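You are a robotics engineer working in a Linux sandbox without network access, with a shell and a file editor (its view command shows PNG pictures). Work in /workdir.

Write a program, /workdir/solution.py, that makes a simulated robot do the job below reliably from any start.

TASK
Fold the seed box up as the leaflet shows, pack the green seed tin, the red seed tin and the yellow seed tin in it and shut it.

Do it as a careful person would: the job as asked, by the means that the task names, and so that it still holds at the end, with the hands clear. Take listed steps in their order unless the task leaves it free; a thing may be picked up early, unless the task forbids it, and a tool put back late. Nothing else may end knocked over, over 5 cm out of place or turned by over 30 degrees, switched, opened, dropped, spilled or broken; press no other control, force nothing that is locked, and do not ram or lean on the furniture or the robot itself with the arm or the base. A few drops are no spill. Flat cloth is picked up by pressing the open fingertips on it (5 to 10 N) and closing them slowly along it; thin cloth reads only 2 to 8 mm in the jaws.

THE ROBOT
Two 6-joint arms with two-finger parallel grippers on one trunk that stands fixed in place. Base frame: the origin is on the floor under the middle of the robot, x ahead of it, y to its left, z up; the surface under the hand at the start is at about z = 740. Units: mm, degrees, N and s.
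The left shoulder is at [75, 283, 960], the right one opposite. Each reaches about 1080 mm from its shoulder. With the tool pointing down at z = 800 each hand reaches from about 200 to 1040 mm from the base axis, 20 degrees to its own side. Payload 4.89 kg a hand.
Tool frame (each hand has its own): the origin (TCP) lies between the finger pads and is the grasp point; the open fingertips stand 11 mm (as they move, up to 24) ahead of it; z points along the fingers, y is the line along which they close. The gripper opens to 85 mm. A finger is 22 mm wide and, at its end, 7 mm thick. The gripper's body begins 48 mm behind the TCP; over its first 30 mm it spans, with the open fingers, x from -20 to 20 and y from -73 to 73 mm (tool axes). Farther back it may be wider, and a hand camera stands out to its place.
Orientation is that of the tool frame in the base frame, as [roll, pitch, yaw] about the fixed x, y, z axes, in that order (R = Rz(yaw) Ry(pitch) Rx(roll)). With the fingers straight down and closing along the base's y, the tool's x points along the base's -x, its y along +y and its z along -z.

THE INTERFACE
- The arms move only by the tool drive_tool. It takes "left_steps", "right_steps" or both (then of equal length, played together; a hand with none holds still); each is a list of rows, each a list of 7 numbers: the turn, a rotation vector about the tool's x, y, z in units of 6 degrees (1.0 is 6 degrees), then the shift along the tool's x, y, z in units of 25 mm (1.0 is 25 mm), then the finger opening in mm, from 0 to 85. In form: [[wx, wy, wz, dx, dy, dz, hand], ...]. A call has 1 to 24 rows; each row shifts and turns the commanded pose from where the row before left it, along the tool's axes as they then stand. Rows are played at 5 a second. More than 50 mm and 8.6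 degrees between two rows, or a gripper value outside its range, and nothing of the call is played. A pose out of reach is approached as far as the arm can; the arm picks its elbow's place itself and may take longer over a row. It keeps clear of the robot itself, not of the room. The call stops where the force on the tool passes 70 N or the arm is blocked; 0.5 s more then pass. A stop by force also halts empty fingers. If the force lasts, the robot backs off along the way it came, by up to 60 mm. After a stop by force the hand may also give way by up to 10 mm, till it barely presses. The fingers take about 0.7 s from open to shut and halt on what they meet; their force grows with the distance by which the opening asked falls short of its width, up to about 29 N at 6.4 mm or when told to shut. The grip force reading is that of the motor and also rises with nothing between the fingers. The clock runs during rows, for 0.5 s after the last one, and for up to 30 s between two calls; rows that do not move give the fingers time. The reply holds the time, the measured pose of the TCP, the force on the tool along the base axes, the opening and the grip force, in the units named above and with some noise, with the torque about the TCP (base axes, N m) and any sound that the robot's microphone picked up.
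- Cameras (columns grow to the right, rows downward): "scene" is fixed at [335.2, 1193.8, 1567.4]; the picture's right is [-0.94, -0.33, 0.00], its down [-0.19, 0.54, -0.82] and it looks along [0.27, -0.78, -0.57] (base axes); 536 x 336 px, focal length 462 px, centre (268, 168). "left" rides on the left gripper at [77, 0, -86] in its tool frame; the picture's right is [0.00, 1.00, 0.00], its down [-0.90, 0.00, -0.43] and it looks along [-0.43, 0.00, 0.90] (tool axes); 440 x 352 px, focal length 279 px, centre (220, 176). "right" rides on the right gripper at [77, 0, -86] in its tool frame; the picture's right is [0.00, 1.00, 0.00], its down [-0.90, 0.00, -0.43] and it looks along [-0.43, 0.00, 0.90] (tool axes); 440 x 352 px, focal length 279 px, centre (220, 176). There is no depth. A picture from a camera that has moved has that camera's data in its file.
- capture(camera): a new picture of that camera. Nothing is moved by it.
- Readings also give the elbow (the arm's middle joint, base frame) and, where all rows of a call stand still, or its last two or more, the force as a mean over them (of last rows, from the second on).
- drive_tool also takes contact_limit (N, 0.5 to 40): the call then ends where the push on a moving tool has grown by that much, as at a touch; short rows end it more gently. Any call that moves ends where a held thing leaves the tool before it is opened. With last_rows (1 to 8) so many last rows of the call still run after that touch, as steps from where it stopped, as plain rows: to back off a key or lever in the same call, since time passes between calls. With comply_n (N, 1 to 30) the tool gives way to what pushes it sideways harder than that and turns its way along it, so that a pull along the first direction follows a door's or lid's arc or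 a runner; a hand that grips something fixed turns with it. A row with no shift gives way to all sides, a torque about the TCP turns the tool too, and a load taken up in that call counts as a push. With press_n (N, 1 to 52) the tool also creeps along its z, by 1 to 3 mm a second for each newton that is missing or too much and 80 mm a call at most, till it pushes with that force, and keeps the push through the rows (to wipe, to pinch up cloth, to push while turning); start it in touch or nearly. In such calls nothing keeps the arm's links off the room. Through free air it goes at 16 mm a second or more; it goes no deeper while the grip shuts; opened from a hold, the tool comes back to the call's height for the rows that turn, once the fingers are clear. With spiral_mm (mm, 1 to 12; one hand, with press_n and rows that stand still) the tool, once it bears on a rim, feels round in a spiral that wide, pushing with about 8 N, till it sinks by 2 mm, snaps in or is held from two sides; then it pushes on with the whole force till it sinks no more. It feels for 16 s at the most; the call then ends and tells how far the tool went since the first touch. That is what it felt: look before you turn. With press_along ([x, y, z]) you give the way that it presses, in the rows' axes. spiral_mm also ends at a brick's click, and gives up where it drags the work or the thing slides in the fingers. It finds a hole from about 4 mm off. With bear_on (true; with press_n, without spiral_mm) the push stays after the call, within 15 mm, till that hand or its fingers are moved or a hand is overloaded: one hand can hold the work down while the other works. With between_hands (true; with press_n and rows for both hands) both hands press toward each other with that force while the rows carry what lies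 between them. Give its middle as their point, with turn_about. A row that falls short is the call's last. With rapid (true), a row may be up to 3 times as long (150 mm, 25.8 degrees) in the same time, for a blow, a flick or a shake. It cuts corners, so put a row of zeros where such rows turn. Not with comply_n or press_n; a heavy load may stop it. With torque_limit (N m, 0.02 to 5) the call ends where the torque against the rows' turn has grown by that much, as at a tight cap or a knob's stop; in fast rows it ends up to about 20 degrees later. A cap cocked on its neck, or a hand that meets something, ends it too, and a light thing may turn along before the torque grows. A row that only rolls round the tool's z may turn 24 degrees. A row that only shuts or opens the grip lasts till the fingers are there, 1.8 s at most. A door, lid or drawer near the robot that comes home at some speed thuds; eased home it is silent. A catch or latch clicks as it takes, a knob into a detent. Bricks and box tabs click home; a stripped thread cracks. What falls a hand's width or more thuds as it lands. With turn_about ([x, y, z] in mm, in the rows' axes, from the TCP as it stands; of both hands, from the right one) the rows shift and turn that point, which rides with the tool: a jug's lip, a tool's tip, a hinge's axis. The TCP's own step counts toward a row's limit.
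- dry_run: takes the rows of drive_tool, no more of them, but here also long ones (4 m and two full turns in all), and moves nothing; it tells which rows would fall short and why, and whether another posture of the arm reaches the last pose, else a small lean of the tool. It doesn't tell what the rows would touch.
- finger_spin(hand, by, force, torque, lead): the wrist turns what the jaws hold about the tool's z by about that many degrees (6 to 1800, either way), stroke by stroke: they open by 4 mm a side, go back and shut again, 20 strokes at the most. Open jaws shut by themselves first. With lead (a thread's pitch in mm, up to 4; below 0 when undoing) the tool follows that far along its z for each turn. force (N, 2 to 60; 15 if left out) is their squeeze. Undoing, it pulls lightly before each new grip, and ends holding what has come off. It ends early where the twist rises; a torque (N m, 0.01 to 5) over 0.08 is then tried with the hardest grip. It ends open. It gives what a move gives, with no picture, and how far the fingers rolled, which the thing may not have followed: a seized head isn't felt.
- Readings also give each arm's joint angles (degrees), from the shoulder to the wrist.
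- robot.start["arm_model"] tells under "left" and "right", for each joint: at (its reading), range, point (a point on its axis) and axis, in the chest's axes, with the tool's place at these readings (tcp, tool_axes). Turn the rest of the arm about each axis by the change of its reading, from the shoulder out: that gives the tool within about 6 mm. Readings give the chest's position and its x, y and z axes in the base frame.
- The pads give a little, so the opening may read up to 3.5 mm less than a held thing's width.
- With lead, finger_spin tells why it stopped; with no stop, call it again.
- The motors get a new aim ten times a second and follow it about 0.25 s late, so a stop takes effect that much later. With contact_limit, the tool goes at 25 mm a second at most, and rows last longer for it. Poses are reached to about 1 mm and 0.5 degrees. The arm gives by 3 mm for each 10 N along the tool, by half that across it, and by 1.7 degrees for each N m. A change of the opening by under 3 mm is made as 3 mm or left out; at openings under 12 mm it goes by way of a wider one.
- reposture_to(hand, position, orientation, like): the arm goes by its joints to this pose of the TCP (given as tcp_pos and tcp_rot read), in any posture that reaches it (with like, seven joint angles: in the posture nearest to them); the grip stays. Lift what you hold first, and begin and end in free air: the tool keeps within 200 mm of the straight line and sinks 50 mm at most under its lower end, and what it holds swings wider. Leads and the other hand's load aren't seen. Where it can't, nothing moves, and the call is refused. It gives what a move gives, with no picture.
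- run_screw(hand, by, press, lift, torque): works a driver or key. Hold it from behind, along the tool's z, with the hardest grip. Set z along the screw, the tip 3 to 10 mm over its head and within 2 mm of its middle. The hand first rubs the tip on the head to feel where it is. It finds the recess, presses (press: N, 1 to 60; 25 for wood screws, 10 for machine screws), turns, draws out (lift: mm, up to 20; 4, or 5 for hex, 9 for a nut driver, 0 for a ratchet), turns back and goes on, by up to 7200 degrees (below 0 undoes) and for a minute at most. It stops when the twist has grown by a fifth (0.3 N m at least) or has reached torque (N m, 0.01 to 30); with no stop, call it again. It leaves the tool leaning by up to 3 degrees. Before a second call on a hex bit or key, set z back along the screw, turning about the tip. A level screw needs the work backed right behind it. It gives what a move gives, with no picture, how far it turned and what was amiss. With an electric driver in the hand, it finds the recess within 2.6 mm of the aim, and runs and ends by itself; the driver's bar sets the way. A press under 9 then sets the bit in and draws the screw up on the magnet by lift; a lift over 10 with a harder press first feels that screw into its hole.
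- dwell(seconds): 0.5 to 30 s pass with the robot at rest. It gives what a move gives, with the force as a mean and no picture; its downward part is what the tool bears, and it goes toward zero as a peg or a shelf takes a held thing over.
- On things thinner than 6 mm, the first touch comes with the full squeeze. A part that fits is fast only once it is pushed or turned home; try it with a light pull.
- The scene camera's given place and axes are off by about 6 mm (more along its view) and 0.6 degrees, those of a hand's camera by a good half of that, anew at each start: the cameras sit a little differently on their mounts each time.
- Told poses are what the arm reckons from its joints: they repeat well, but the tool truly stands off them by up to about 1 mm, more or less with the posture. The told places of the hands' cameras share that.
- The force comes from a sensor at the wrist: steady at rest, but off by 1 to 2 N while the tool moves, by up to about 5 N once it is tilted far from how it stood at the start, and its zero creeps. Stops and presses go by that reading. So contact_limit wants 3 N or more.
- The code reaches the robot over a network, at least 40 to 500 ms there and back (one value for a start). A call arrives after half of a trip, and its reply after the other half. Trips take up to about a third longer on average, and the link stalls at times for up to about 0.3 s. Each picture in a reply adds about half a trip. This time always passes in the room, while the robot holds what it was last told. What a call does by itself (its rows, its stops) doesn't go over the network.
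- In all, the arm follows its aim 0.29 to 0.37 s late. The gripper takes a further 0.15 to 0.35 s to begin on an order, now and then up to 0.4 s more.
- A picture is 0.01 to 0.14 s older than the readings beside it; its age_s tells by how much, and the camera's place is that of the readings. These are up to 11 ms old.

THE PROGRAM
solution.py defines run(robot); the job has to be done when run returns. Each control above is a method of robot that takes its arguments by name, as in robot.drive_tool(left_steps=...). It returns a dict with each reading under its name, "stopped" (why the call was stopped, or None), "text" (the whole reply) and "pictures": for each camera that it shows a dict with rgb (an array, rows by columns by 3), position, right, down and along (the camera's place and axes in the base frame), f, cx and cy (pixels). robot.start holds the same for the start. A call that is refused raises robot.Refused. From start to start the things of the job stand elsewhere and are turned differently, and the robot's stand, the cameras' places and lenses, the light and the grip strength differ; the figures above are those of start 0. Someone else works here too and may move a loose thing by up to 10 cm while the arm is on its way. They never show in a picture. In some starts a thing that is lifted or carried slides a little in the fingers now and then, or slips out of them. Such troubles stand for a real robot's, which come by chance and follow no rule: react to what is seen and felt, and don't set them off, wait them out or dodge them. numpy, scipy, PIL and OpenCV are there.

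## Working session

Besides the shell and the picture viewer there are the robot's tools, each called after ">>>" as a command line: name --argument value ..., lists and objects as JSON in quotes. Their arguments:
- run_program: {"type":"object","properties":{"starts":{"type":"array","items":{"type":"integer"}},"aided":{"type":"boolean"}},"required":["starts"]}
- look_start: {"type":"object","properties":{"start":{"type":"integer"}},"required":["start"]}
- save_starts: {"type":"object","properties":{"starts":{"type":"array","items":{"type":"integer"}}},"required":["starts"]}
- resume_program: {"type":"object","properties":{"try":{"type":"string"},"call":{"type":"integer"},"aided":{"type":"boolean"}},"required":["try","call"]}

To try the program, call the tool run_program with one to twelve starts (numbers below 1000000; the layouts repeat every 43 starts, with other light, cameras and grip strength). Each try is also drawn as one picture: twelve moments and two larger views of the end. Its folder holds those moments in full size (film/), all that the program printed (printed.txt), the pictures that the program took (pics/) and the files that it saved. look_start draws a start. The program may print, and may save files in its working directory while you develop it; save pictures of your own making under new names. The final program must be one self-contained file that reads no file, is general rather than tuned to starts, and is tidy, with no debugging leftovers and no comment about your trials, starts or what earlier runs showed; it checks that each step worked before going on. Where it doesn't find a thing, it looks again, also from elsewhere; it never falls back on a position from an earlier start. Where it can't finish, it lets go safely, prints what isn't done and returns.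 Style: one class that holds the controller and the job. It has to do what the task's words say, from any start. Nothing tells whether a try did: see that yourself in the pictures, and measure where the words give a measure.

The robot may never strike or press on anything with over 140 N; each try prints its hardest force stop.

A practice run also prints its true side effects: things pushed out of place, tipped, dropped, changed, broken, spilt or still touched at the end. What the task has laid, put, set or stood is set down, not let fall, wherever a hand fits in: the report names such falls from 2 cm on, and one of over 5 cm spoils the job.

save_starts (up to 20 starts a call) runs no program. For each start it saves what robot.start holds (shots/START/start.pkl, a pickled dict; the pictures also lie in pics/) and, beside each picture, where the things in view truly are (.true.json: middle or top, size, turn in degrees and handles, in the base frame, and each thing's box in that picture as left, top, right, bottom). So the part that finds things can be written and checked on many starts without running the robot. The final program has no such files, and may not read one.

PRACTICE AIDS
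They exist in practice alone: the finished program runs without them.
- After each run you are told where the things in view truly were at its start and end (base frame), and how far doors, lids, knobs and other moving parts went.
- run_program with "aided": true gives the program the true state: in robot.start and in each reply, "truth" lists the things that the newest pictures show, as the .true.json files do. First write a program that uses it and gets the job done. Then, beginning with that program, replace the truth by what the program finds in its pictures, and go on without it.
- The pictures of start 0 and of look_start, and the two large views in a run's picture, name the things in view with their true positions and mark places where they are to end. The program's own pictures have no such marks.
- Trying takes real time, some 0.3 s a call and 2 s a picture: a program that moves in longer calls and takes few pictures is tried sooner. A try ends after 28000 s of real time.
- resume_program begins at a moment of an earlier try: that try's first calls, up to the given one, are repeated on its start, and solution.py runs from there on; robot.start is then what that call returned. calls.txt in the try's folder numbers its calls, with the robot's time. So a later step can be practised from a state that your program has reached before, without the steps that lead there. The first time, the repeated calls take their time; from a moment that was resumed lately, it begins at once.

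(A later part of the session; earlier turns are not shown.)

>>> run_program --starts '[125,72,78,80,83,44,46,48,53,56,58,60]'

```text
start 125: the program ran to its end; ended at 912 s after 423 calls; force stops 0; side effects: none; picture: runs/068_start125/film.png
truly, at the start (base frame, mm): seed box middle [706.0, 259.0, 741.0], turned 169.0 degrees; seed tin middle [656.0, -170.0, 749.0], turned -167.0 degrees; seed box inside top [706.0, 257.0, 743.0], turned 169.0 degrees; seed tin middle [796.0, -215.0, 749.0], turned 179.0 degrees; seed tin middle [1010.0, -29.0, 749.0], turned 27.0 degrees; seed box right front ear middle [608.0, 397.0, 741.0], turned to -0.0 degrees (shut 90.0, open 0.0); seed box right side middle [586.0, 281.0, 741.0], turned to 0.0 degrees (shut 90.0, open 0.0); seed box front wall middle [728.0, 374.0, 741.0], turned to -0.0 degrees (shut 90.0, open 0.0); seed box wall top middle [733.0, 402.0, 741.0], turned to -0.0 degrees (shut 90.0, open 0.0); seed box right back ear middle [565.0, 166.0, 741.0], turned to 0.0 degrees (shut 90.0, open 0.0); seed box inner wall middle [738.0, 430.0, 741.0], turned to -0.0 degrees (shut 90.0, open 0.0); seed box lid flap middle [644.0, -72.0, 741.0], turned to 0.0 degrees (shut 90.0, open 0.0); seed box back wall middle [684.0, 143.0, 741.0], turned to -0.0 degrees (shut 90.0, open 0.0); seed box right lid wing middle [553.0, 51.0, 741.0], turned to 0.0 degrees (shut 90.0, open 0.0); seed box left front ear middle [848.0, 352.0, 741.0], turned to -0.0 degrees (shut 90.0, open 0.0); seed box left side middle [826.0, 236.0, 741.0], turned to 0.0 degrees (shut 90.0, open 0.0)
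truly, at the end (base frame, mm): seed box middle [658.0, 191.0, 741.0], turned 0.0 degrees; seed box inside top [658.0, 192.0, 743.0], turned 0.0 degrees; seed box wall top middle [658.0, 102.0, 793.0], turned to 89.6 degrees (shut 90.0, open 0.0); seed box lid flap middle [658.0, 110.0, 771.0], turned to 87.0 degrees (shut 90.0, open 0.0); seed box lid middle [658.0, 198.0, 792.0], turned to 92.7 degrees (shut 90.0, open 0.0); seed box inner wall middle [658.0, 106.0, 767.0], turned to 89.6 degrees (shut 90.0, open 0.0); seed box front wall middle [658.0, 99.0, 767.0], turned to 89.4 degrees (shut 90.0, open 0.0); seed box left lid wing middle [566.0, 194.0, 772.0], turned to 89.5 degrees (shut 90.0, open 0.0); seed box left side middle [561.0, 190.0, 767.0], turned to 90.3 degrees (shut 90.0, open 0.0); seed box right lid wing middle [748.0, 194.0, 772.0], turned to 93.8 degrees (shut 90.0, open 0.0); seed box right side middle [754.0, 191.0, 767.0], turned to 90.3 degrees (shut 90.0, open 0.0); seed box left back ear middle [590.0, 279.0, 767.0], turned to 89.5 degrees (shut 90.0, open 0.0); seed box back wall middle [658.0, 283.0, 767.0], turned to 87.5 degrees (shut 90.0, open 0.0); seed box right back ear middle [725.0, 279.0, 767.0], turned to 89.5 degrees (shut 90.0, open 0.0)
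truly, parts that move: seed box right front ear turns from 90 (shut) to 0 (open) degrees: -0 at the start, -77.7 to 156.2 on the way, 89.6 at the end; seed box right side turns from 90 (shut) to 0 (open) degrees: 0 at the start, 0 to 160.7 on the way, 90.3 at the end; seed box front wall turns from 90 (shut) to 0 (open) degrees: -0 at the start, -0.1 to 90.6 on the way, 89.4 at the end; seed box wall top turns from 90 (shut) to 0 (open) degrees: -0 at the start, -0 to 98.2 on the way, 89.6 at the end; seed box right back ear turns from 90 (shut) to 0 (open) degrees: 0 at the start, -77.6 to 172 on the way, 89.5 at the end; seed box inner wall turns from 90 (shut) to 0 (open) degrees: -0 at the start, -0.6 to 109.2 on the way, 89.6 at the end; seed box lid flap turns from 90 (shut) to 0 (open) degrees: 0 at the start, 0 to 109.9 on the way, 87 at the end; seed box back wall turns from 90 (shut) to 0 (open) degrees: -0 at the start, -0.9 to 90.8 on the way, 87.5 at the end
The box is folded, packed and shut.

start 72: the program ran to its end; ended at 804 s after 333 calls; force stops 0; side effects: none; picture: runs/068_start72/film.png
truly, at the start (base frame, mm): seed box middle [761.0, 257.0, 741.0], turned 30.0 degrees; seed tin middle [666.0, -77.0, 749.0], turned -9.0 degrees; seed box inside top [760.0, 259.0, 743.0], turned 30.0 degrees; seed tin middle [869.0, -5.0, 749.0], turned 89.0 degrees; seed tin middle [838.0, -130.0, 749.0], turned -31.0 degrees; seed box back wall middle [703.0, 359.0, 741.0], turned to -0.0 degrees (shut 90.0, open 0.0); seed box lid middle [647.0, 457.0, 741.0], turned to 0.0 degrees (shut 90.0, open 0.0); seed box left lid wing middle [548.0, 404.0, 741.0], turned to 0.0 degrees (shut 90.0, open 0.0); seed box left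 back ear middle [597.0, 298.0, 741.0], turned to 0.0 degrees (shut 90.0, open 0.0); seed box right lid wing middle [743.0, 515.0, 741.0], turned to 0.0 degrees (shut 90.0, open 0.0); seed box right back ear middle [809.0, 419.0, 741.0], turned to 0.0 degrees (shut 90.0, open 0.0); seed box lid flap middle [594.0, 550.0, 741.0], turned to 0.0 degrees (shut 90.0, open 0.0); seed box left side middle [655.0, 197.0, 741.0], turned to 0.0 degrees (shut 90.0, open 0.0); seed box right side middle [867.0, 318.0, 741.0], turned to 0.0 degrees (shut 90.0, open 0.0); seed box front wall middle [819.0, 156.0, 741.0], turned to -0.0 degrees (shut 90.0, open 0.0); seed box left front ear middle [713.0, 95.0, 741.0], turned to -0.0 degrees (shut 90.0, open 0.0)
truly, at the end (base frame, mm): seed box middle [659.0, 191.0, 741.0], turned 1.0 degrees; seed box inside top [659.0, 193.0, 743.0], turned 1.0 degrees; seed box wall top middle [660.0, 103.0, 792.0], turned to 90.6 degrees (shut 90.0, open 0.0); seed box lid flap middle [660.0, 111.0, 770.0], turned to 86.9 degrees (shut 90.0, open 0.0); seed box lid middle [658.0, 198.0, 792.0], turned to 92.8 degrees (shut 90.0, open 0.0); seed box inner wall middle [660.0, 106.0, 767.0], turned to 88.6 degrees (shut 90.0, open 0.0); seed box front wall middle [660.0, 99.0, 767.0], turned to 89.4 degrees (shut 90.0, open 0.0); seed box left lid wing middle [567.0, 194.0, 772.0], turned to 90.1 degrees (shut 90.0, open 0.0); seed box left side middle [562.0, 190.0, 767.0], turned to 90.7 degrees (shut 90.0, open 0.0); seed box right lid wing middle [749.0, 196.0, 772.0], turned to 94.9 degrees (shut 90.0, open 0.0); seed box right side middle [755.0, 192.0, 767.0], turned to 90.7 degrees (shut 90.0, open 0.0); seed box left back ear middle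 [590.0, 279.0, 767.0], turned to 89.6 degrees (shut 90.0, open 0.0); seed box back wall middle [657.0, 284.0, 767.0], turned to 87.6 degrees (shut 90.0, open 0.0); seed box right back ear middle [725.0, 280.0, 767.0], turned to 89.5 degrees (shut 90.0, open 0.0)
truly, parts that move: seed box back wall turns from 90 (shut) to 0 (open) degrees: -0 at the start, -0 to 90.8 on the way, 87.6 at the end; seed box lid turns from 90 (shut) to 0 (open) degrees: 0 at the start, -2.2 to 92.8 on the way, 92.8 at the end; seed box left lid wing turns from 90 (shut) to 0 (open) degrees: 0 at the start, -0.7 to 167.3 on the way, 90.1 at the end; seed box left back ear turns from 90 (shut) to 0 (open) degrees: 0 at the start, -75.6 to 172 on the way, 89.6 at the end; seed box right lid wing turns from 90 (shut) to 0 (open) degrees: 0 at the start, 0 to 170.9 on the way, 94.9 at the end; seed box right back ear turns from 90 (shut) to 0 (open) degrees: 0 at the start, -78 to 172 on the way, 89.5 at the end; seed box lid flap turns from 90 (shut) to 0 (open) degrees: 0 at the start, 0 to 104.8 on the way, 86.9 at the end; seed box left side turns from 90 (shut) to 0 (open) degrees: 0 at the start, -0.2 to 160.3 on the way, 90.7 at the end
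The box is folded, packed and shut.

start 78: the program ran to its end; ended at 1004 s after 444 calls; force stops 0; side effects: none; picture: runs/068_start78/film.png
truly, at the start (base frame, mm): seed box middle [750.0, 130.0, 741.0], turned -30.0 degrees; seed tin middle [836.0, -139.0, 749.0], turned -57.0 degrees; seed box inside top [751.0, 131.0, 743.0], turned -30.0 degrees; seed tin middle [727.0, -206.0, 749.0], turned -72.0 degrees; seed tin middle [911.0, -304.0, 749.0], turned -148.0 degrees; seed box left back ear middle [702.0, 292.0, 741.0], turned to 0.0 degrees (shut 90.0, open 0.0); seed box left lid wing middle [769.0, 387.0, 741.0], turned to 0.0 degrees (shut 90.0, open 0.0); seed box back wall middle [808.0, 231.0, 741.0], turned to -0.0 degrees (shut 90.0, open 0.0); seed box left side middle [644.0, 191.0, 741.0], turned to 0.0 degrees (shut 90.0, open 0.0); seed box lid middle [864.0, 328.0, 741.0], turned to 0.0 degrees (shut 90.0, open 0.0); seed box lid flap middle [918.0, 422.0, 741.0], turned to 0.0 degrees (shut 90.0, open 0.0); seed box right back ear middle [914.0, 170.0, 741.0], turned to 0.0 degrees (shut 90.0, open 0.0); seed box right lid wing middle [963.0, 276.0, 741.0], turned to 0.0 degrees (shut 90.0, open 0.0); seed box left front ear middle [585.0, 89.0, 741.0], turned to -0.0 degrees (shut 90.0, open 0.0); seed box right side middle [856.0, 69.0, 741.0], turned to 0.0 degrees (shut 90.0, open 0.0); seed box front wall middle [691.0, 28.0, 741.0], turned to -0.0 degrees (shut 90.0, open 0.0)
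truly, at the end (base frame, mm): seed box middle [701.0, 136.0, 741.0], turned -3.0 degrees; seed box inside top [701.0, 137.0, 743.0], turned -3.0 degrees; seed box wall top middle [696.0, 47.0, 793.0], turned to 88.6 degrees (shut 90.0, open 0.0); seed box lid middle [701.0, 143.0, 791.0], turned to 93.2 degrees (shut 90.0, open 0.0); seed box lid flap middle [697.0, 55.0, 769.0], turned to 86.5 degrees (shut 90.0, open 0.0); seed box inner wall middle [697.0, 51.0, 768.0], turned to 90.6 degrees (shut 90.0, open 0.0); seed box front wall middle [696.0, 44.0, 767.0], turned to 89.4 degrees (shut 90.0, open 0.0); seed box left lid wing middle [609.0, 144.0, 771.0], turned to 88.9 degrees (shut 90.0, open 0.0); seed box left side middle [604.0, 140.0, 767.0], turned to 90.2 degrees (shut 90.0, open 0.0); seed box right lid wing middle [791.0, 135.0, 771.0], turned to 94.8 degrees (shut 90.0, open 0.0); seed box right side middle [797.0, 131.0, 767.0], turned to 90.2 degrees (shut 90.0, open 0.0); seed box left back ear middle [637.0, 227.0, 767.0], turned to 89.6 degrees (shut 90.0, open 0.0); seed box back wall middle [705.0, 228.0, 767.0], turned to 87.6 degrees (shut 90.0, open 0.0); seed box right back ear middle [773.0, 221.0, 767.0], turned to 89.5 degrees (shut 90.0, open 0.0)
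truly, parts that move: seed box left back ear turns from 90 (shut) to 0 (open) degrees: 0 at the start, -76.2 to 172 on the way, 89.6 at the end; seed box left lid wing turns from 90 (shut) to 0 (open) degrees: 0 at the start, 0 to 168.6 on the way, 88.9 at the end; seed box back wall turns from 90 (shut) to 0 (open) degrees: -0 at the start, -0 to 90.8 on the way, 87.6 at the end; seed box left side turns from 90 (shut) to 0 (open) degrees: 0 at the start, -0.1 to 160.3 on the way, 90.2 at the end; seed box lid turns from 90 (shut) to 0 (open) degrees: 0 at the start, -5 to 93.2 on the way, 93.2 at the end; seed box lid flap turns from 90 (shut) to 0 (open) degrees: 0 at the start, 0 to 113 on the way, 86.5 at the end; seed box right back ear turns from 90 (shut) to 0 (open) degrees: 0 at the start, -77.8 to 172 on the way, 89.5 at the end; seed box right lid wing turns from 90 (shut) to 0 (open) degrees: 0 at the start, 0 to 172 on the way, 94.8 at the end
Stopped: the lid doesn't stay shut. Not done: shutting the lid.

start 80: the program ran to its end; ended at 778 s after 312 calls; force stops 0; side effects: none; picture: runs/068_start80/film.png
truly, at the start (base frame, mm): seed box middle [711.0, 215.0, 741.0], turned 29.0 degrees; seed tin middle [624.0, -94.0, 749.0], turned -111.0 degrees; seed box inside top [710.0, 217.0, 743.0], turned 29.0 degrees; seed tin middle [766.0, -72.0, 749.0], turned 130.0 degrees; seed tin middle [920.0, -82.0, 749.0], turned 124.0 degrees; seed box back wall middle [653.0, 317.0, 741.0], turned to -0.0 degrees (shut 90.0, open 0.0); seed box lid middle [598.0, 415.0, 741.0], turned to -0.0 degrees (shut 90.0, open 0.0); seed box right back ear middle [760.0, 377.0, 741.0], turned to 0.0 degrees (shut 90.0, open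 0.0); seed box right lid wing middle [694.0, 473.0, 741.0], turned to 0.0 degrees (shut 90.0, open 0.0); seed box left back ear middle [547.0, 257.0, 741.0], turned to 0.0 degrees (shut 90.0, open 0.0); seed box left lid wing middle [499.0, 363.0, 741.0], turned to 0.0 degrees (shut 90.0, open 0.0); seed box lid flap middle [545.0, 508.0, 741.0], turned to 0.0 degrees (shut 90.0, open 0.0); seed box right side middle [817.0, 275.0, 741.0], turned to 0.0 degrees (shut 90.0, open 0.0); seed box left side middle [605.0, 155.0, 741.0], turned to 0.0 degrees (shut 90.0, open 0.0); seed box left front ear middle [663.0, 53.0, 741.0], turned to -0.0 degrees (shut 90.0, open 0.0); seed box front wall middle [769.0, 113.0, 741.0], turned to -0.0 degrees (shut 90.0, open 0.0)
truly, at the end (base frame, mm): seed box middle [607.0, 236.0, 741.0], turned 1.0 degrees; seed box inside top [607.0, 238.0, 743.0], turned 1.0 degrees; seed box wall top middle [609.0, 148.0, 793.0], turned to 88.8 degrees (shut 90.0, open 0.0); seed box lid flap middle [608.0, 156.0, 771.0], turned to 87.0 degrees (shut 90.0, open 0.0); seed box lid middle [607.0, 243.0, 792.0], turned to 92.7 degrees (shut 90.0, open 0.0); seed box inner wall middle [608.0, 151.0, 768.0], turned to 90.4 degrees (shut 90.0, open 0.0); seed box front wall middle [609.0, 144.0, 767.0], turned to 89.4 degrees (shut 90.0, open 0.0); seed box left lid wing middle [515.0, 238.0, 772.0], turned to 89.9 degrees (shut 90.0, open 0.0); seed box left side middle [510.0, 234.0, 767.0], turned to 90.1 degrees (shut 90.0, open 0.0); seed box right lid wing middle [697.0, 242.0, 772.0], turned to 94.4 degrees (shut 90.0, open 0.0); seed box right side middle [703.0, 238.0, 767.0], turned to 90.1 degrees (shut 90.0, open 0.0); seed box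 left back ear middle [537.0, 323.0, 767.0], turned to 89.5 degrees (shut 90.0, open 0.0); seed box back wall middle [605.0, 329.0, 767.0], turned to 87.5 degrees (shut 90.0, open 0.0); seed box right back ear middle [673.0, 326.0, 767.0], turned to 89.5 degrees (shut 90.0, open 0.0)
truly, parts that move: seed box back wall turns from 90 (shut) to 0 (open) degrees: -0 at the start, -0 to 90.8 on the way, 87.5 at the end; seed box lid turns from 90 (shut) to 0 (open) degrees: -0 at the start, -2.4 to 92.7 on the way, 92.7 at the end; seed box right back ear turns from 90 (shut) to 0 (open) degrees: 0 at the start, -77 to 172 on the way, 89.5 at the end; seed box right lid wing turns from 90 (shut) to 0 (open) degrees: 0 at the start, 0 to 167.4 on the way, 94.4 at the end; seed box left back ear turns from 90 (shut) to 0 (open) degrees: 0 at the start, -75.2 to 172 on the way, 89.5 at the end; seed box left lid wing turns from 90 (shut) to 0 (open) degrees: 0 at the start, -0.6 to 166 on the way, 89.9 at the end; seed box lid flap turns from 90 (shut) to 0 (open) degrees: 0 at the start, 0 to 108.7 on the way, 87 at the end; seed box right side turns from 90 (shut) to 0 (open) degrees: 0 at the start, 0 to 160.5 on the way, 90.1 at the end
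The box is folded, packed and shut.

start 83: the program ran to its end; ended at 707 s after 349 calls; force stops 0; side effects: none; picture: runs/068_start83/film.png
truly, at the start (base frame, mm): seed box middle [666.0, 77.0, 741.0], turned 33.0 degrees; seed tin middle [546.0, -249.0, 749.0], turned -109.0 degrees; seed box inside top [665.0, 78.0, 743.0], turned 33.0 degrees; seed tin middle [842.0, -159.0, 749.0], turned 97.0 degrees; seed tin middle [846.0, -309.0, 749.0], turned -50.0 degrees; seed box back wall middle [602.0, 175.0, 741.0], turned to -0.0 degrees (shut 90.0, open 0.0); seed box lid middle [540.0, 268.0, 741.0], turned to -0.0 degrees (shut 90.0, open 0.0); seed box left back ear middle [500.0, 107.0, 741.0], turned to 0.0 degrees (shut 90.0, open 0.0); seed box left lid wing middle [445.0, 210.0, 741.0], turned to 0.0 degrees (shut 90.0, open 0.0); seed box right back ear middle [704.0, 241.0, 741.0], turned to 0.0 degrees (shut 90.0, open 0.0); seed box right lid wing middle [632.0, 332.0, 741.0], turned to 0.0 degrees (shut 90.0, open 0.0); seed box left front ear middle [629.0, -89.0, 741.0], turned to -0.0 degrees (shut 90.0, open 0.0); seed box lid flap middle [481.0, 358.0, 741.0], turned to 0.0 degrees (shut 90.0, open 0.0); seed box left side middle [564.0, 10.0, 741.0], turned to 0.0 degrees (shut 90.0, open 0.0); seed box right side middle [768.0, 144.0, 741.0], turned to 0.0 degrees (shut 90.0, open 0.0); seed box front wall middle [730.0, -21.0, 741.0], turned to -0.0 degrees (shut 90.0, open 0.0)
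truly, at the end (base frame, mm): seed box middle [609.0, 232.0, 741.0], turned 0.0 degrees; seed box inside top [609.0, 233.0, 743.0], turned 0.0 degrees; seed box wall top middle [608.0, 143.0, 793.0], turned to 87.9 degrees (shut 90.0, open 0.0); seed box lid flap middle [608.0, 151.0, 770.0], turned to 86.7 degrees (shut 90.0, open 0.0); seed box lid middle [609.0, 239.0, 792.0], turned to 93.0 degrees (shut 90.0, open 0.0); seed box inner wall middle [608.0, 147.0, 768.0], turned to 91.3 degrees (shut 90.0, open 0.0); seed box front wall middle [608.0, 140.0, 767.0], turned to 89.4 degrees (shut 90.0, open 0.0); seed box left lid wing middle [517.0, 236.0, 772.0], turned to 89.4 degrees (shut 90.0, open 0.0); seed box left side middle [512.0, 232.0, 767.0], turned to 90.2 degrees (shut 90.0, open 0.0); seed box right lid wing middle [700.0, 235.0, 772.0], turned to 92.7 degrees (shut 90.0, open 0.0); seed box right side middle [705.0, 231.0, 767.0], turned to 90.4 degrees (shut 90.0, open 0.0); seed box left back ear middle [542.0, 321.0, 767.0], turned to 89.5 degrees (shut 90.0, open 0.0); seed box back wall middle [610.0, 324.0, 767.0], turned to 87.6 degrees (shut 90.0, open 0.0); seed box right back ear middle [677.0, 319.0, 767.0], turned to 89.5 degrees (shut 90.0, open 0.0)
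truly, parts that move: seed box back wall turns from 90 (shut) to 0 (open) degrees: -0 at the start, -0 to 90.8 on the way, 87.6 at the end; seed box lid turns from 90 (shut) to 0 (open) degrees: -0 at the start, -5.1 to 93 on the way, 93 at the end; seed box left back ear turns from 90 (shut) to 0 (open) degrees: 0 at the start, -76 to 172 on the way, 89.5 at the end; seed box left lid wing turns from 90 (shut) to 0 (open) degrees: 0 at the start, -0.3 to 168.5 on the way, 89.4 at the end; seed box right back ear turns from 90 (shut) to 0 (open) degrees: 0 at the start, -77.8 to 172 on the way, 89.5 at the end; seed box right lid wing turns from 90 (shut) to 0 (open) degrees: 0 at the start, 0 to 171 on the way, 92.7 at the end; seed box left front ear turns from 90 (shut) to 0 (open) degrees: -0 at the start, -76.8 to 162.4 on the way, 89.6 at the end; seed box lid flap turns from 90 (shut) to 0 (open) degrees: 0 at the start, 0 to 111.4 on the way, 86.7 at the end
The box is folded, packed and shut.

start 44: the program ran to its end; ended at 652 s after 302 calls; force stops 0; side effects: none; picture: runs/068_start44/film.png
truly, at the start (base frame, mm): seed box middle [686.0, 198.0, 741.0], turned 2.0 degrees; seed tin middle [597.0, -169.0, 749.0], turned -56.0 degrees; seed box inside top [685.0, 199.0, 743.0], turned 2.0 degrees; seed tin middle [771.0, -71.0, 749.0], turned 146.0 degrees; seed tin middle [874.0, -109.0, 749.0], turned 87.0 degrees; seed box back wall middle [681.0, 315.0, 741.0], turned to -0.0 degrees (shut 90.0, open 0.0); seed box lid middle [677.0, 427.0, 741.0], turned to 0.0 degrees (shut 90.0, open 0.0); seed box left back ear middle [559.0, 310.0, 741.0], turned to 0.0 degrees (shut 90.0, open 0.0); seed box right back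 ear middle [803.0, 319.0, 741.0], turned to 0.0 degrees (shut 90.0, open 0.0); seed box left lid wing middle [565.0, 426.0, 741.0], turned to 0.0 degrees (shut 90.0, open 0.0); seed box right lid wing middle [788.0, 435.0, 741.0], turned to 0.0 degrees (shut 90.0, open 0.0); seed box left side middle [563.0, 193.0, 741.0], turned to 0.0 degrees (shut 90.0, open 0.0); seed box right side middle [808.0, 203.0, 741.0], turned to 0.0 degrees (shut 90.0, open 0.0); seed box lid flap middle [672.0, 534.0, 741.0], turned to 0.0 degrees (shut 90.0, open 0.0); seed box inner wall middle [692.0, 23.0, 741.0], turned to -0.0 degrees (shut 90.0, open 0.0); leaflet middle [991.0, 347.0, 873.0], turned -92.0 degrees
truly, at the end (base frame, mm): seed box middle [605.0, 230.0, 741.0], turned -2.0 degrees; seed box inside top [605.0, 232.0, 743.0], turned -2.0 degrees; seed box wall top middle [603.0, 141.0, 793.0], turned to 88.6 degrees (shut 90.0, open 0.0); seed box lid flap middle [603.0, 150.0, 770.0], turned to 86.8 degrees (shut 90.0, open 0.0); seed box lid middle [605.0, 237.0, 792.0], turned to 92.9 degrees (shut 90.0, open 0.0); seed box inner wall middle [603.0, 145.0, 768.0], turned to 90.6 degrees (shut 90.0, open 0.0); seed box front wall middle [603.0, 138.0, 767.0], turned to 89.4 degrees (shut 90.0, open 0.0); seed box left lid wing middle [513.0, 237.0, 772.0], turned to 89.4 degrees (shut 90.0, open 0.0); seed box left side middle [509.0, 233.0, 767.0], turned to 90.2 degrees (shut 90.0, open 0.0); seed box right lid wing middle [696.0, 231.0, 772.0], turned to 93.8 degrees (shut 90.0, open 0.0); seed box right side middle [702.0, 227.0, 767.0], turned to 90.3 degrees (shut 90.0, open 0.0); seed box left back ear middle [540.0, 320.0, 767.0], turned to 89.7 degrees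 (shut 90.0, open 0.0); seed box back wall middle [608.0, 323.0, 767.0], turned to 87.6 degrees (shut 90.0, open 0.0); seed box right back ear middle [676.0, 316.0, 767.0], turned to 89.5 degrees (shut 90.0, open 0.0)
truly, parts that move: seed box back wall turns from 90 (shut) to 0 (open) degrees: -0 at the start, -0 to 90.8 on the way, 87.6 at the end; seed box lid turns from 90 (shut) to 0 (open) degrees: 0 at the start, -5 to 92.9 on the way, 92.9 at the end; seed box left back ear turns from 90 (shut) to 0 (open) degrees: 0 at the start, -75.7 to 172.1 on the way, 89.7 at the end; seed box right back ear turns from 90 (shut) to 0 (open) degrees: 0 at the start, -78.6 to 172.1 on the way, 89.5 at the end; seed box left lid wing turns from 90 (shut) to 0 (open) degrees: 0 at the start, -0.1 to 167.8 on the way, 89.4 at the end; seed box right lid wing turns from 90 (shut) to 0 (open) degrees: 0 at the start, 0 to 172 on the way, 93.8 at the end; seed box left side turns from 90 (shut) to 0 (open) degrees: 0 at the start, -0.4 to 160.3 on the way, 90.2 at the end; seed box right side turns from 90 (shut) to 0 (open) degrees: 0 at the start, 0 to 161 on the way, 90.3 at the end
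The box is folded, packed and shut.

start 46: the program ran to its end; ended at 691 s after 314 calls; force stops 0; side effects: none; picture: runs/068_start46/film.png
truly, at the start (base frame, mm): seed box middle [743.0, 218.0, 741.0], turned 12.0 degrees; seed tin middle [639.0, -25.0, 749.0], turned 3.0 degrees; seed box inside top [742.0, 220.0, 743.0], turned 12.0 degrees; seed tin middle [740.0, -133.0, 749.0], turned -123.0 degrees; seed tin middle [859.0, -180.0, 749.0], turned 107.0 degrees; seed box left back ear middle [598.0, 306.0, 741.0], turned to 0.0 degrees (shut 90.0, open 0.0); seed box left side middle [623.0, 192.0, 741.0], turned to 0.0 degrees (shut 90.0, open 0.0); seed box left front ear middle [649.0, 77.0, 741.0], turned to -0.0 degrees (shut 90.0, open 0.0); seed box left lid wing middle [583.0, 421.0, 741.0], turned to 0.0 degrees (shut 90.0, open 0.0); seed box back wall middle [717.0, 332.0, 741.0], turned to -0.0 degrees (shut 90.0, open 0.0); seed box lid middle [693.0, 442.0, 741.0], turned to 0.0 degrees (shut 90.0, open 0.0); seed box front wall middle [768.0, 103.0, 741.0], turned to -0.0 degrees (shut 90.0, open 0.0); seed box wall top middle [774.0, 75.0, 741.0], turned to -0.0 degrees (shut 90.0, open 0.0); seed box inner wall middle [780.0, 47.0, 741.0], turned to -0.0 degrees (shut 90.0, open 0.0); seed box right back ear middle [837.0, 358.0, 741.0], turned to 0.0 degrees (shut 90.0, open 0.0); seed box right side middle [862.0, 244.0, 741.0], turned to 0.0 degrees (shut 90.0, open 0.0)
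truly, at the end (base frame, mm): seed box middle [611.0, 231.0, 741.0], turned 0.0 degrees; seed box inside top [611.0, 233.0, 743.0], turned 0.0 degrees; seed box wall top middle [611.0, 143.0, 793.0], turned to 87.1 degrees (shut 90.0, open 0.0); seed box lid flap middle [611.0, 151.0, 770.0], turned to 86.9 degrees (shut 90.0, open 0.0); seed box lid middle [611.0, 238.0, 792.0], turned to 92.8 degrees (shut 90.0, open 0.0); seed box inner wall middle [611.0, 147.0, 768.0], turned to 92.1 degrees (shut 90.0, open 0.0); seed box front wall middle [611.0, 139.0, 767.0], turned to 89.4 degrees (shut 90.0, open 0.0); seed box left lid wing middle [519.0, 235.0, 772.0], turned to 89.2 degrees (shut 90.0, open 0.0); seed box left side middle [515.0, 231.0, 767.0], turned to 90.2 degrees (shut 90.0, open 0.0); seed box right lid wing middle [702.0, 235.0, 772.0], turned to 93.2 degrees (shut 90.0, open 0.0); seed box right side middle [708.0, 231.0, 767.0], turned to 90.3 degrees (shut 90.0, open 0.0); seed box left back ear middle [544.0, 320.0, 767.0], turned to 89.5 degrees (shut 90.0, open 0.0); seed box back wall middle [612.0, 324.0, 767.0], turned to 87.5 degrees (shut 90.0, open 0.0); seed box right back ear middle [679.0, 320.0, 767.0], turned to 89.5 degrees (shut 90.0, open 0.0)
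truly, parts that move: seed box left back ear turns from 90 (shut) to 0 (open) degrees: 0 at the start, -75.7 to 172 on the way, 89.5 at the end; seed box left side turns from 90 (shut) to 0 (open) degrees: 0 at the start, -0.1 to 160.3 on the way, 90.2 at the end; seed box left front ear turns from 90 (shut) to 0 (open) degrees: -0 at the start, -76.4 to 160.2 on the way, 89.6 at the end; seed box left lid wing turns from 90 (shut) to 0 (open) degrees: 0 at the start, 0 to 166.9 on the way, 89.2 at the end; seed box back wall turns from 90 (shut) to 0 (open) degrees: -0 at the start, -0 to 90.8 on the way, 87.5 at the end; seed box lid turns from 90 (shut) to 0 (open) degrees: 0 at the start, -2.8 to 92.8 on the way, 92.8 at the end; seed box front wall turns from 90 (shut) to 0 (open) degrees: -0 at the start, -0 to 90.5 on the way, 89.4 at the end; seed box wall top turns from 90 (shut) to 0 (open) degrees: -0 at the start, -0 to 98.2 on the way, 87.1 at the end
The box is folded, packed and shut.

start 48: the program ran to its end; ended at 691 s after 323 calls; force stops 0; side effects: none; picture: runs/068_start48/film.png
truly, at the start (base frame, mm): seed box middle [829.0, 102.0, 741.0], turned 23.0 degrees; seed tin middle [751.0, -225.0, 749.0], turned -167.0 degrees; seed box inside top [828.0, 104.0, 743.0], turned 23.0 degrees; seed tin middle [715.0, -110.0, 749.0], turned 125.0 degrees; seed tin middle [956.0, -222.0, 749.0], turned -109.0 degrees; seed box left lid wing middle [635.0, 273.0, 741.0], turned to 0.0 degrees (shut 90.0, open 0.0); seed box left back ear middle [671.0, 162.0, 741.0], turned to 0.0 degrees (shut 90.0, open 0.0); seed box lid middle [739.0, 313.0, 741.0], turned to 0.0 degrees (shut 90.0, open 0.0); seed box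 back wall middle [783.0, 210.0, 741.0], turned to -0.0 degrees (shut 90.0, open 0.0); seed box lid flap middle [697.0, 412.0, 741.0], turned to 0.0 degrees (shut 90.0, open 0.0); seed box left side middle [716.0, 54.0, 741.0], turned to 0.0 degrees (shut 90.0, open 0.0); seed box right lid wing middle [841.0, 360.0, 741.0], turned to 0.0 degrees (shut 90.0, open 0.0); seed box left front ear middle [762.0, -54.0, 741.0], turned to -0.0 degrees (shut 90.0, open 0.0); seed box right back ear middle [895.0, 257.0, 741.0], turned to 0.0 degrees (shut 90.0, open 0.0); seed box right side middle [941.0, 150.0, 741.0], turned to 0.0 degrees (shut 90.0, open 0.0); seed box front wall middle [875.0, -6.0, 741.0], turned to -0.0 degrees (shut 90.0, open 0.0)
truly, at the end (base frame, mm): seed box middle [757.0, 84.0, 741.0], turned 1.0 degrees; seed box inside top [757.0, 86.0, 743.0], turned 1.0 degrees; seed box wall top middle [758.0, -4.0, 793.0], turned to 89.4 degrees (shut 90.0, open 0.0); seed box lid flap middle [758.0, 4.0, 770.0], turned to 86.9 degrees (shut 90.0, open 0.0); seed box lid middle [757.0, 91.0, 792.0], turned to 92.8 degrees (shut 90.0, open 0.0); seed box inner wall middle [758.0, 0.0, 767.0], turned to 89.8 degrees (shut 90.0, open 0.0); seed box front wall middle [758.0, -7.0, 767.0], turned to 89.4 degrees (shut 90.0, open 0.0); seed box left lid wing middle [664.0, 87.0, 772.0], turned to 88.9 degrees (shut 90.0, open 0.0); seed box left side middle [660.0, 84.0, 767.0], turned to 90.2 degrees (shut 90.0, open 0.0); seed box right lid wing middle [848.0, 89.0, 772.0], turned to 92.6 degrees (shut 90.0, open 0.0); seed box right side middle [853.0, 85.0, 767.0], turned to 90.2 degrees (shut 90.0, open 0.0); seed box left back ear middle [688.0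, 172.0, 767.0], turned to 89.5 degrees (shut 90.0, open 0.0); seed box back wall middle [756.0, 177.0, 767.0], turned to 87.5 degrees (shut 90.0, open 0.0); seed box right back ear middle [824.0, 173.0, 767.0], turned to 89.5 degrees (shut 90.0, open 0.0)
truly, parts that move: seed box left lid wing turns from 90 (shut) to 0 (open) degrees: 0 at the start, -0.2 to 165.5 on the way, 88.9 at the end; seed box left back ear turns from 90 (shut) to 0 (open) degrees: 0 at the start, -76.5 to 172 on the way, 89.5 at the end; seed box lid turns from 90 (shut) to 0 (open) degrees: 0 at the start, -3.1 to 92.8 on the way, 92.8 at the end; seed box back wall turns from 90 (shut) to 0 (open) degrees: -0 at the start, -0 to 90.8 on the way, 87.5 at the end; seed box lid flap turns from 90 (shut) to 0 (open) degrees: 0 at the start, 0 to 117.2 on the way, 86.9 at the end; seed box left side turns from 90 (shut) to 0 (open) degrees: 0 at the start, -0.6 to 160.3 on the way, 90.2 at the end; seed box right lid wing turns from 90 (shut) to 0 (open) degrees: 0 at the start, 0 to 170.3 on the way, 92.6 at the end; seed box left front ear turns from 90 (shut) to 0 (open) degrees: -0 at the start, -76.5 to 160.3 on the way, 89.6 at the end
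The box is folded, packed and shut.

start 53: the program ran to its end; ended at 750 s after 340 calls; force stops 0; side effects: none; picture: runs/068_start53/film.png
truly, at the start (base frame, mm): seed box middle [707.0, 12.0, 741.0], turned 0.0 degrees; seed tin middle [604.0, -265.0, 749.0], turned 28.0 degrees; seed box inside top [707.0, 14.0, 743.0], turned 0.0 degrees; seed tin middle [946.0, -106.0, 749.0], turned -2.0 degrees; seed tin middle [936.0, -251.0, 749.0], turned 124.0 degrees; seed box left back ear middle [586.0, 129.0, 741.0], turned to 0.0 degrees (shut 90.0, open 0.0); seed box left lid wing middle [596.0, 245.0, 741.0], turned to 0.0 degrees (shut 90.0, open 0.0); seed box left side middle [585.0, 13.0, 741.0], turned to 0.0 degrees (shut 90.0, open 0.0); seed box back wall middle [708.0, 129.0, 741.0], turned to -0.0 degrees (shut 90.0, open 0.0); seed box lid middle [708.0, 241.0, 741.0], turned to 0.0 degrees (shut 90.0, open 0.0); seed box left front ear middle [585.0, -105.0, 741.0], turned to -0.0 degrees (shut 90.0, open 0.0); seed box lid flap middle [709.0, 349.0, 741.0], turned to 0.0 degrees (shut 90.0, open 0.0); seed box inner wall middle [706.0, -163.0, 741.0], turned to -0.0 degrees (shut 90.0, open 0.0); seed box wall top middle [707.0, -134.0, 741.0], turned to -0.0 degrees (shut 90.0, open 0.0); seed box right lid wing middle [820.0, 244.0, 741.0], turned to 0.0 degrees (shut 90.0, open 0.0); seed box front wall middle [707.0, -105.0, 741.0], turned to -0.0 degrees (shut 90.0, open 0.0)
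truly, at the end (base frame, mm): seed box middle [612.0, 228.0, 741.0], turned -1.0 degrees; seed box inside top [612.0, 230.0, 743.0], turned -1.0 degrees; seed box wall top middle [610.0, 140.0, 793.0], turned to 90.0 degrees (shut 90.0, open 0.0); seed box lid flap middle [610.0, 148.0, 770.0], turned to 86.8 degrees (shut 90.0, open 0.0); seed box lid middle [612.0, 235.0, 792.0], turned to 92.9 degrees (shut 90.0, open 0.0); seed box inner wall middle [610.0, 144.0, 767.0], turned to 89.2 degrees (shut 90.0, open 0.0); seed box front wall middle [610.0, 136.0, 767.0], turned to 89.4 degrees (shut 90.0, open 0.0); seed box left lid wing middle [520.0, 234.0, 772.0], turned to 89.8 degrees (shut 90.0, open 0.0); seed box left side middle [516.0, 231.0, 767.0], turned to 90.1 degrees (shut 90.0, open 0.0); seed box right lid wing middle [703.0, 230.0, 772.0], turned to 94.0 degrees (shut 90.0, open 0.0); seed box right side middle [708.0, 226.0, 767.0], turned to 90.1 degrees (shut 90.0, open 0.0); seed box left back ear middle [546.0, 318.0, 767.0], turned to 89.9 degrees (shut 90.0, open 0.0); seed box back wall middle [614.0, 321.0, 767.0], turned to 87.6 degrees (shut 90.0, open 0.0); seed box right back ear middle [682.0, 315.0, 767.0], turned to 89.5 degrees (shut 90.0, open 0.0)
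truly, parts that move: seed box left back ear turns from 90 (shut) to 0 (open) degrees: 0 at the start, -75.8 to 172.1 on the way, 89.9 at the end; seed box left lid wing turns from 90 (shut) to 0 (open) degrees: 0 at the start, 0 to 166.2 on the way, 89.8 at the end; seed box left side turns from 90 (shut) to 0 (open) degrees: 0 at the start, -0.1 to 160.5 on the way, 90.1 at the end; seed box back wall turns from 90 (shut) to 0 (open) degrees: -0 at the start, -0 to 90.8 on the way, 87.6 at the end; seed box lid turns from 90 (shut) to 0 (open) degrees: 0 at the start, -6.5 to 92.9 on the way, 92.9 at the end; seed box left front ear turns from 90 (shut) to 0 (open) degrees: -0 at the start, -77.1 to 162.1 on the way, 89.6 at the end; seed box lid flap turns from 90 (shut) to 0 (open) degrees: 0 at the start, 0 to 112 on the way, 86.8 at the end; seed box inner wall turns from 90 (shut) to 0 (open) degrees: -0 at the start, -1.6 to 108.3 on the way, 89.2 at the end
The box is folded, packed and shut.

start 56: the program ran to its end; ended at 727 s after 360 calls; force stops 0; side effects: none; picture: runs/068_start56/film.png
truly, at the start (base frame, mm): seed box middle [804.0, 289.0, 741.0], turned -18.0 degrees; seed tin middle [662.0, -159.0, 749.0], turned 107.0 degrees; seed box inside top [804.0, 291.0, 743.0], turned -18.0 degrees; seed tin middle [717.0, -41.0, 749.0], turned -142.0 degrees; seed tin middle [879.0, -43.0, 749.0], turned -11.0 degrees; seed box left side middle [688.0, 328.0, 741.0], turned to 0.0 degrees (shut 90.0, open 0.0); seed box left front ear middle [651.0, 216.0, 741.0], turned to -0.0 degrees (shut 90.0, open 0.0); seed box left back ear middle [724.0, 439.0, 741.0], turned to 0.0 degrees (shut 90.0, open 0.0);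 seed box front wall middle [767.0, 178.0, 741.0], turned to -0.0 degrees (shut 90.0, open 0.0); seed box wall top middle [758.0, 151.0, 741.0], turned to -0.0 degrees (shut 90.0, open 0.0); seed box back wall middle [840.0, 401.0, 741.0], turned to -0.0 degrees (shut 90.0, open 0.0); seed box inner wall middle [749.0, 124.0, 741.0], turned to -0.0 degrees (shut 90.0, open 0.0); seed box left lid wing middle [770.0, 545.0, 741.0], turned to 0.0 degrees (shut 90.0, open 0.0)
truly, at the end (base frame, mm): seed box middle [661.0, 184.0, 741.0], turned -1.0 degrees; seed box wall top middle [659.0, 96.0, 793.0], turned to 85.3 degrees (shut 90.0, open 0.0); seed box lid middle [661.0, 191.0, 792.0], turned to 92.7 degrees (shut 90.0, open 0.0); seed box lid flap middle [659.0, 104.0, 771.0], turned to 87.0 degrees (shut 90.0, open 0.0); seed box inner wall middle [659.0, 99.0, 768.0], turned to 93.9 degrees (shut 90.0, open 0.0); seed box front wall middle [659.0, 92.0, 767.0], turned to 89.5 degrees (shut 90.0, open 0.0); seed box left lid wing middle [569.0, 190.0, 772.0], turned to 89.9 degrees (shut 90.0, open 0.0); seed box left side middle [564.0, 186.0, 767.0], turned to 90.1 degrees (shut 90.0, open 0.0); seed box right lid wing middle [752.0, 186.0, 772.0], turned to 92.6 degrees (shut 90.0, open 0.0); seed box right side middle [757.0, 182.0, 767.0], turned to 90.2 degrees (shut 90.0, open 0.0); seed box left back ear middle [595.0, 274.0, 767.0], turned to 89.5 degrees (shut 90.0, open 0.0); seed box back wall middle [663.0, 277.0, 767.0], turned to 87.5 degrees (shut 90.0, open 0.0); seed box right back ear middle [730.0, 271.0, 767.0], turned to 89.5 degrees (shut 90.0, open 0.0)
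truly, parts that move: seed box left side turns from 90 (shut) to 0 (open) degrees: 0 at the start, -0.1 to 160.1 on the way, 90.1 at the end; seed box left front ear turns from 90 (shut) to 0 (open) degrees: -0 at the start, -75.8 to 164 on the way, 89.6 at the end; seed box left back ear turns from 90 (shut) to 0 (open) degrees: 0 at the start, -75.8 to 172.1 on the way, 89.5 at the end; seed box front wall turns from 90 (shut) to 0 (open) degrees: -0 at the start, -0 to 90.5 on the way, 89.5 at the end; seed box wall top turns from 90 (shut) to 0 (open) degrees: -0 at the start, -0 to 98.1 on the way, 85.3 at the end; seed box back wall turns from 90 (shut) to 0 (open) degrees: -0 at the start, -0 to 90.8 on the way, 87.5 at the end; seed box inner wall turns from 90 (shut) to 0 (open) degrees: -0 at the start, -1.6 to 109.2 on the way, 93.9 at the end; seed box left lid wing turns from 90 (shut) to 0 (open) degrees: 0 at the start, -0.1 to 167 on the way, 89.9 at the end
The box is folded, packed and shut.

start 58: the program ran to its end; ended at 658 s after 300 calls; force stops 0; side effects: none; picture: runs/068_start58/film.png
truly, at the start (base frame, mm): seed box middle [628.0, 144.0, 741.0], turned 1.0 degrees; seed tin middle [911.0, -42.0, 749.0], turned 92.0 degrees; seed box inside top [628.0, 146.0, 743.0], turned 1.0 degrees; seed tin middle [688.0, -144.0, 749.0], turned -114.0 degrees; seed tin middle [803.0, -159.0, 749.0], turned 67.0 degrees; seed box back wall middle [625.0, 261.0, 741.0], turned to -0.0 degrees (shut 90.0, open 0.0); seed box inner wall middle [632.0, -31.0, 741.0], turned to -0.0 degrees (shut 90.0, open 0.0); seed box left back ear middle [503.0, 258.0, 741.0], turned to 0.0 degrees (shut 90.0, open 0.0);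 seed box lid middle [622.0, 373.0, 741.0], turned to 0.0 degrees (shut 90.0, open 0.0); seed box wall top middle [631.0, -2.0, 741.0], turned to -0.0 degrees (shut 90.0, open 0.0); seed box left lid wing middle [510.0, 374.0, 741.0], turned to 0.0 degrees (shut 90.0, open 0.0); seed box right back ear middle [747.0, 264.0, 741.0], turned to 0.0 degrees (shut 90.0, open 0.0); seed box left side middle [506.0, 141.0, 741.0], turned to 0.0 degrees (shut 90.0, open 0.0); seed box front wall middle [631.0, 27.0, 741.0], turned to -0.0 degrees (shut 90.0, open 0.0); seed box right lid wing middle [734.0, 379.0, 741.0], turned to 0.0 degrees (shut 90.0, open 0.0); seed box left front ear middle [509.0, 23.0, 741.0], turned to -0.0 degrees (shut 90.0, open 0.0)
truly, at the end (base frame, mm): seed box middle [608.0, 240.0, 741.0], turned -1.0 degrees; seed box wall top middle [606.0, 152.0, 793.0], turned to 88.1 degrees (shut 90.0, open 0.0); seed box lid flap middle [606.0, 160.0, 770.0], turned to 86.9 degrees (shut 90.0, open 0.0); seed box lid middle [609.0, 248.0, 792.0], turned to 92.8 degrees (shut 90.0, open 0.0); seed box inner wall middle [606.0, 156.0, 768.0], turned to 91.1 degrees (shut 90.0, open 0.0); seed box front wall middle [606.0, 149.0, 767.0], turned to 89.4 degrees (shut 90.0, open 0.0); seed box left lid wing middle [516.0, 247.0, 772.0], turned to 89.4 degrees (shut 90.0, open 0.0); seed box left side middle [512.0, 243.0, 767.0], turned to 90.0 degrees (shut 90.0, open 0.0); seed box right lid wing middle [699.0, 242.0, 772.0], turned to 93.4 degrees (shut 90.0, open 0.0); seed box right side middle [705.0, 238.0, 767.0], turned to 90.2 degrees (shut 90.0, open 0.0); seed box left back ear middle [543.0, 331.0, 767.0], turned to 89.5 degrees (shut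 90.0, open 0.0); seed box back wall middle [611.0, 333.0, 767.0], turned to 87.5 degrees (shut 90.0, open 0.0); seed box right back ear middle [679.0, 327.0, 767.0], turned to 89.5 degrees (shut 90.0, open 0.0)
truly, parts that move: seed box back wall turns from 90 (shut) to 0 (open) degrees: -0 at the start, -0 to 90.8 on the way, 87.5 at the end; seed box inner wall turns from 90 (shut) to 0 (open) degrees: -0 at the start, -1.6 to 109.3 on the way, 91.1 at the end; seed box left back ear turns from 90 (shut) to 0 (open) degrees: 0 at the start, -76.4 to 172 on the way, 89.5 at the end; seed box lid turns from 90 (shut) to 0 (open) degrees: 0 at the start, -4.9 to 92.8 on the way, 92.8 at the end; seed box wall top turns from 90 (shut) to 0 (open) degrees: -0 at the start, -0 to 98.1 on the way, 88.1 at the end; seed box left lid wing turns from 90 (shut) to 0 (open) degrees: 0 at the start, 0 to 167.5 on the way, 89.4 at the end; seed box right back ear turns from 90 (shut) to 0 (open) degrees: 0 at the start, -78 to 172 on the way, 89.5 at the end; seed box left side turns from 90 (shut) to 0 (open) degrees: 0 at the start, -0.1 to 160.5 on the way, 90 at the end
The box is folded, packed and shut.

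start 60: the program ran to its end; ended at 695 s after 325 calls; force stops 0; side effects: none; picture: runs/068_start60/film.png
truly, at the start (base frame, mm): seed box middle [596.0, 141.0, 741.0], turned -11.0 degrees; seed tin middle [630.0, -158.0, 749.0], turned -112.0 degrees; seed box inside top [596.0, 143.0, 743.0], turned -11.0 degrees; seed tin middle [546.0, -324.0, 749.0], turned 128.0 degrees; seed tin middle [789.0, -189.0, 749.0], turned -3.0 degrees; seed box right back ear middle [738.0, 232.0, 741.0], turned to 0.0 degrees (shut 90.0, open 0.0); seed box back wall middle [618.0, 256.0, 741.0], turned to -0.0 degrees (shut 90.0, open 0.0); seed box right lid wing middle [750.0, 348.0, 741.0], turned to 0.0 degrees (shut 90.0, open 0.0); seed box lid middle [640.0, 366.0, 741.0], turned to 0.0 degrees (shut 90.0, open 0.0); seed box right side middle [716.0, 118.0, 741.0], turned to 0.0 degrees (shut 90.0, open 0.0); seed box left back ear middle [498.0, 279.0, 741.0], turned to 0.0 degrees (shut 90.0, open 0.0); seed box left lid wing middle [530.0, 391.0, 741.0], turned to 0.0 degrees (shut 90.0, open 0.0); seed box lid flap middle [660.0, 471.0, 741.0], turned to 0.0 degrees (shut 90.0, open 0.0); seed box left side middle [476.0, 164.0, 741.0], turned to 0.0 degrees (shut 90.0, open 0.0); leaflet middle [986.0, 121.0, 873.0], turned -88.0 degrees; seed box right front ear middle [693.0, 2.0, 741.0], turned to -0.0 degrees (shut 90.0, open 0.0)
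truly, at the end (base frame, mm): seed box middle [559.0, 249.0, 741.0], turned -1.0 degrees; seed box wall top middle [558.0, 161.0, 793.0], turned to 89.7 degrees (shut 90.0, open 0.0); seed box lid middle [559.0, 256.0, 792.0], turned to 93.0 degrees (shut 90.0, open 0.0); seed box lid flap middle [558.0, 169.0, 770.0], turned to 86.7 degrees (shut 90.0, open 0.0); seed box inner wall middle [558.0, 165.0, 767.0], turned to 89.5 degrees (shut 90.0, open 0.0); seed box front wall middle [558.0, 158.0, 767.0], turned to 89.4 degrees (shut 90.0, open 0.0); seed box left lid wing middle [467.0, 254.0, 772.0], turned to 89.7 degrees (shut 90.0, open 0.0); seed box left side middle [462.0, 250.0, 767.0], turned to 90.3 degrees (shut 90.0, open 0.0); seed box right lid wing middle [650.0, 252.0, 772.0], turned to 93.0 degrees (shut 90.0, open 0.0); seed box right side middle [655.0, 248.0, 767.0], turned to 90.3 degrees (shut 90.0, open 0.0); seed box left back ear middle [492.0, 339.0, 767.0], turned to 89.5 degrees (shut 90.0, open 0.0); seed box back wall middle [560.0, 342.0, 767.0], turned to 87.6 degrees (shut 90.0, open 0.0); seed box right back ear middle [627.0, 337.0, 767.0], turned to 89.5 degrees (shut 90.0, open 0.0)
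truly, parts that move: seed box right back ear turns from 90 (shut) to 0 (open) degrees: 0 at the start, -77.8 to 172 on the way, 89.5 at the end; seed box back wall turns from 90 (shut) to 0 (open) degrees: -0 at the start, -0 to 90.8 on the way, 87.6 at the end; seed box right lid wing turns from 90 (shut) to 0 (open) degrees: 0 at the start, 0 to 169.7 on the way, 93 at the end; seed box lid turns from 90 (shut) to 0 (open) degrees: 0 at the start, -2.4 to 93 on the way, 93 at the end; seed box right side turns from 90 (shut) to 0 (open) degrees: 0 at the start, 0 to 160.7 on the way, 90.3 at the end; seed box left back ear turns from 90 (shut) to 0 (open) degrees: 0 at the start, -75.1 to 172 on the way, 89.5 at the end; seed box left lid wing turns from 90 (shut) to 0 (open) degrees: 0 at the start, 0 to 167.6 on the way, 89.7 at the end; seed box lid flap turns from 90 (shut) to 0 (open) degrees: 0 at the start, 0 to 111.8 on the way, 86.7 at the end
The box is folded, packed and shut.
```

```bash
cd /workdir; d=runs/068_start78; cat $d/printed.txt; head -3 $d/calls.txt | cut -c1-200; grep -n -i -E "capture" $d/calls.txt | tail -14 | cut -c1-120; ls $d/pics | grep png | tail -12
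```

```text
Stopped: the lid doesn't stay shut. Not done: shutting the lid.
1 2.2 s drive_tool
2 2.5 s capture
3 3.0 s capture
292:292 672.8 s capture
296:296 680.5 s capture
299:299 687.1 s capture
308:308 709.4 s capture
310:310 714.1 s capture
319:319 734.7 s capture
321:321 739.0 s capture
328:328 751.3 s capture
330:330 753.7 s capture
339:339 776.0 s capture
365:365 833.1 s capture
390:390 887.9 s capture
415:415 943.5 s capture
440:440 997.2 s capture
348_right.png
357_right.png
359_right.png
369_right.png
371_right.png
378_right.png
380_right.png
390_right.png
417_right.png
443_right.png
470_right.png
496_right.png
```

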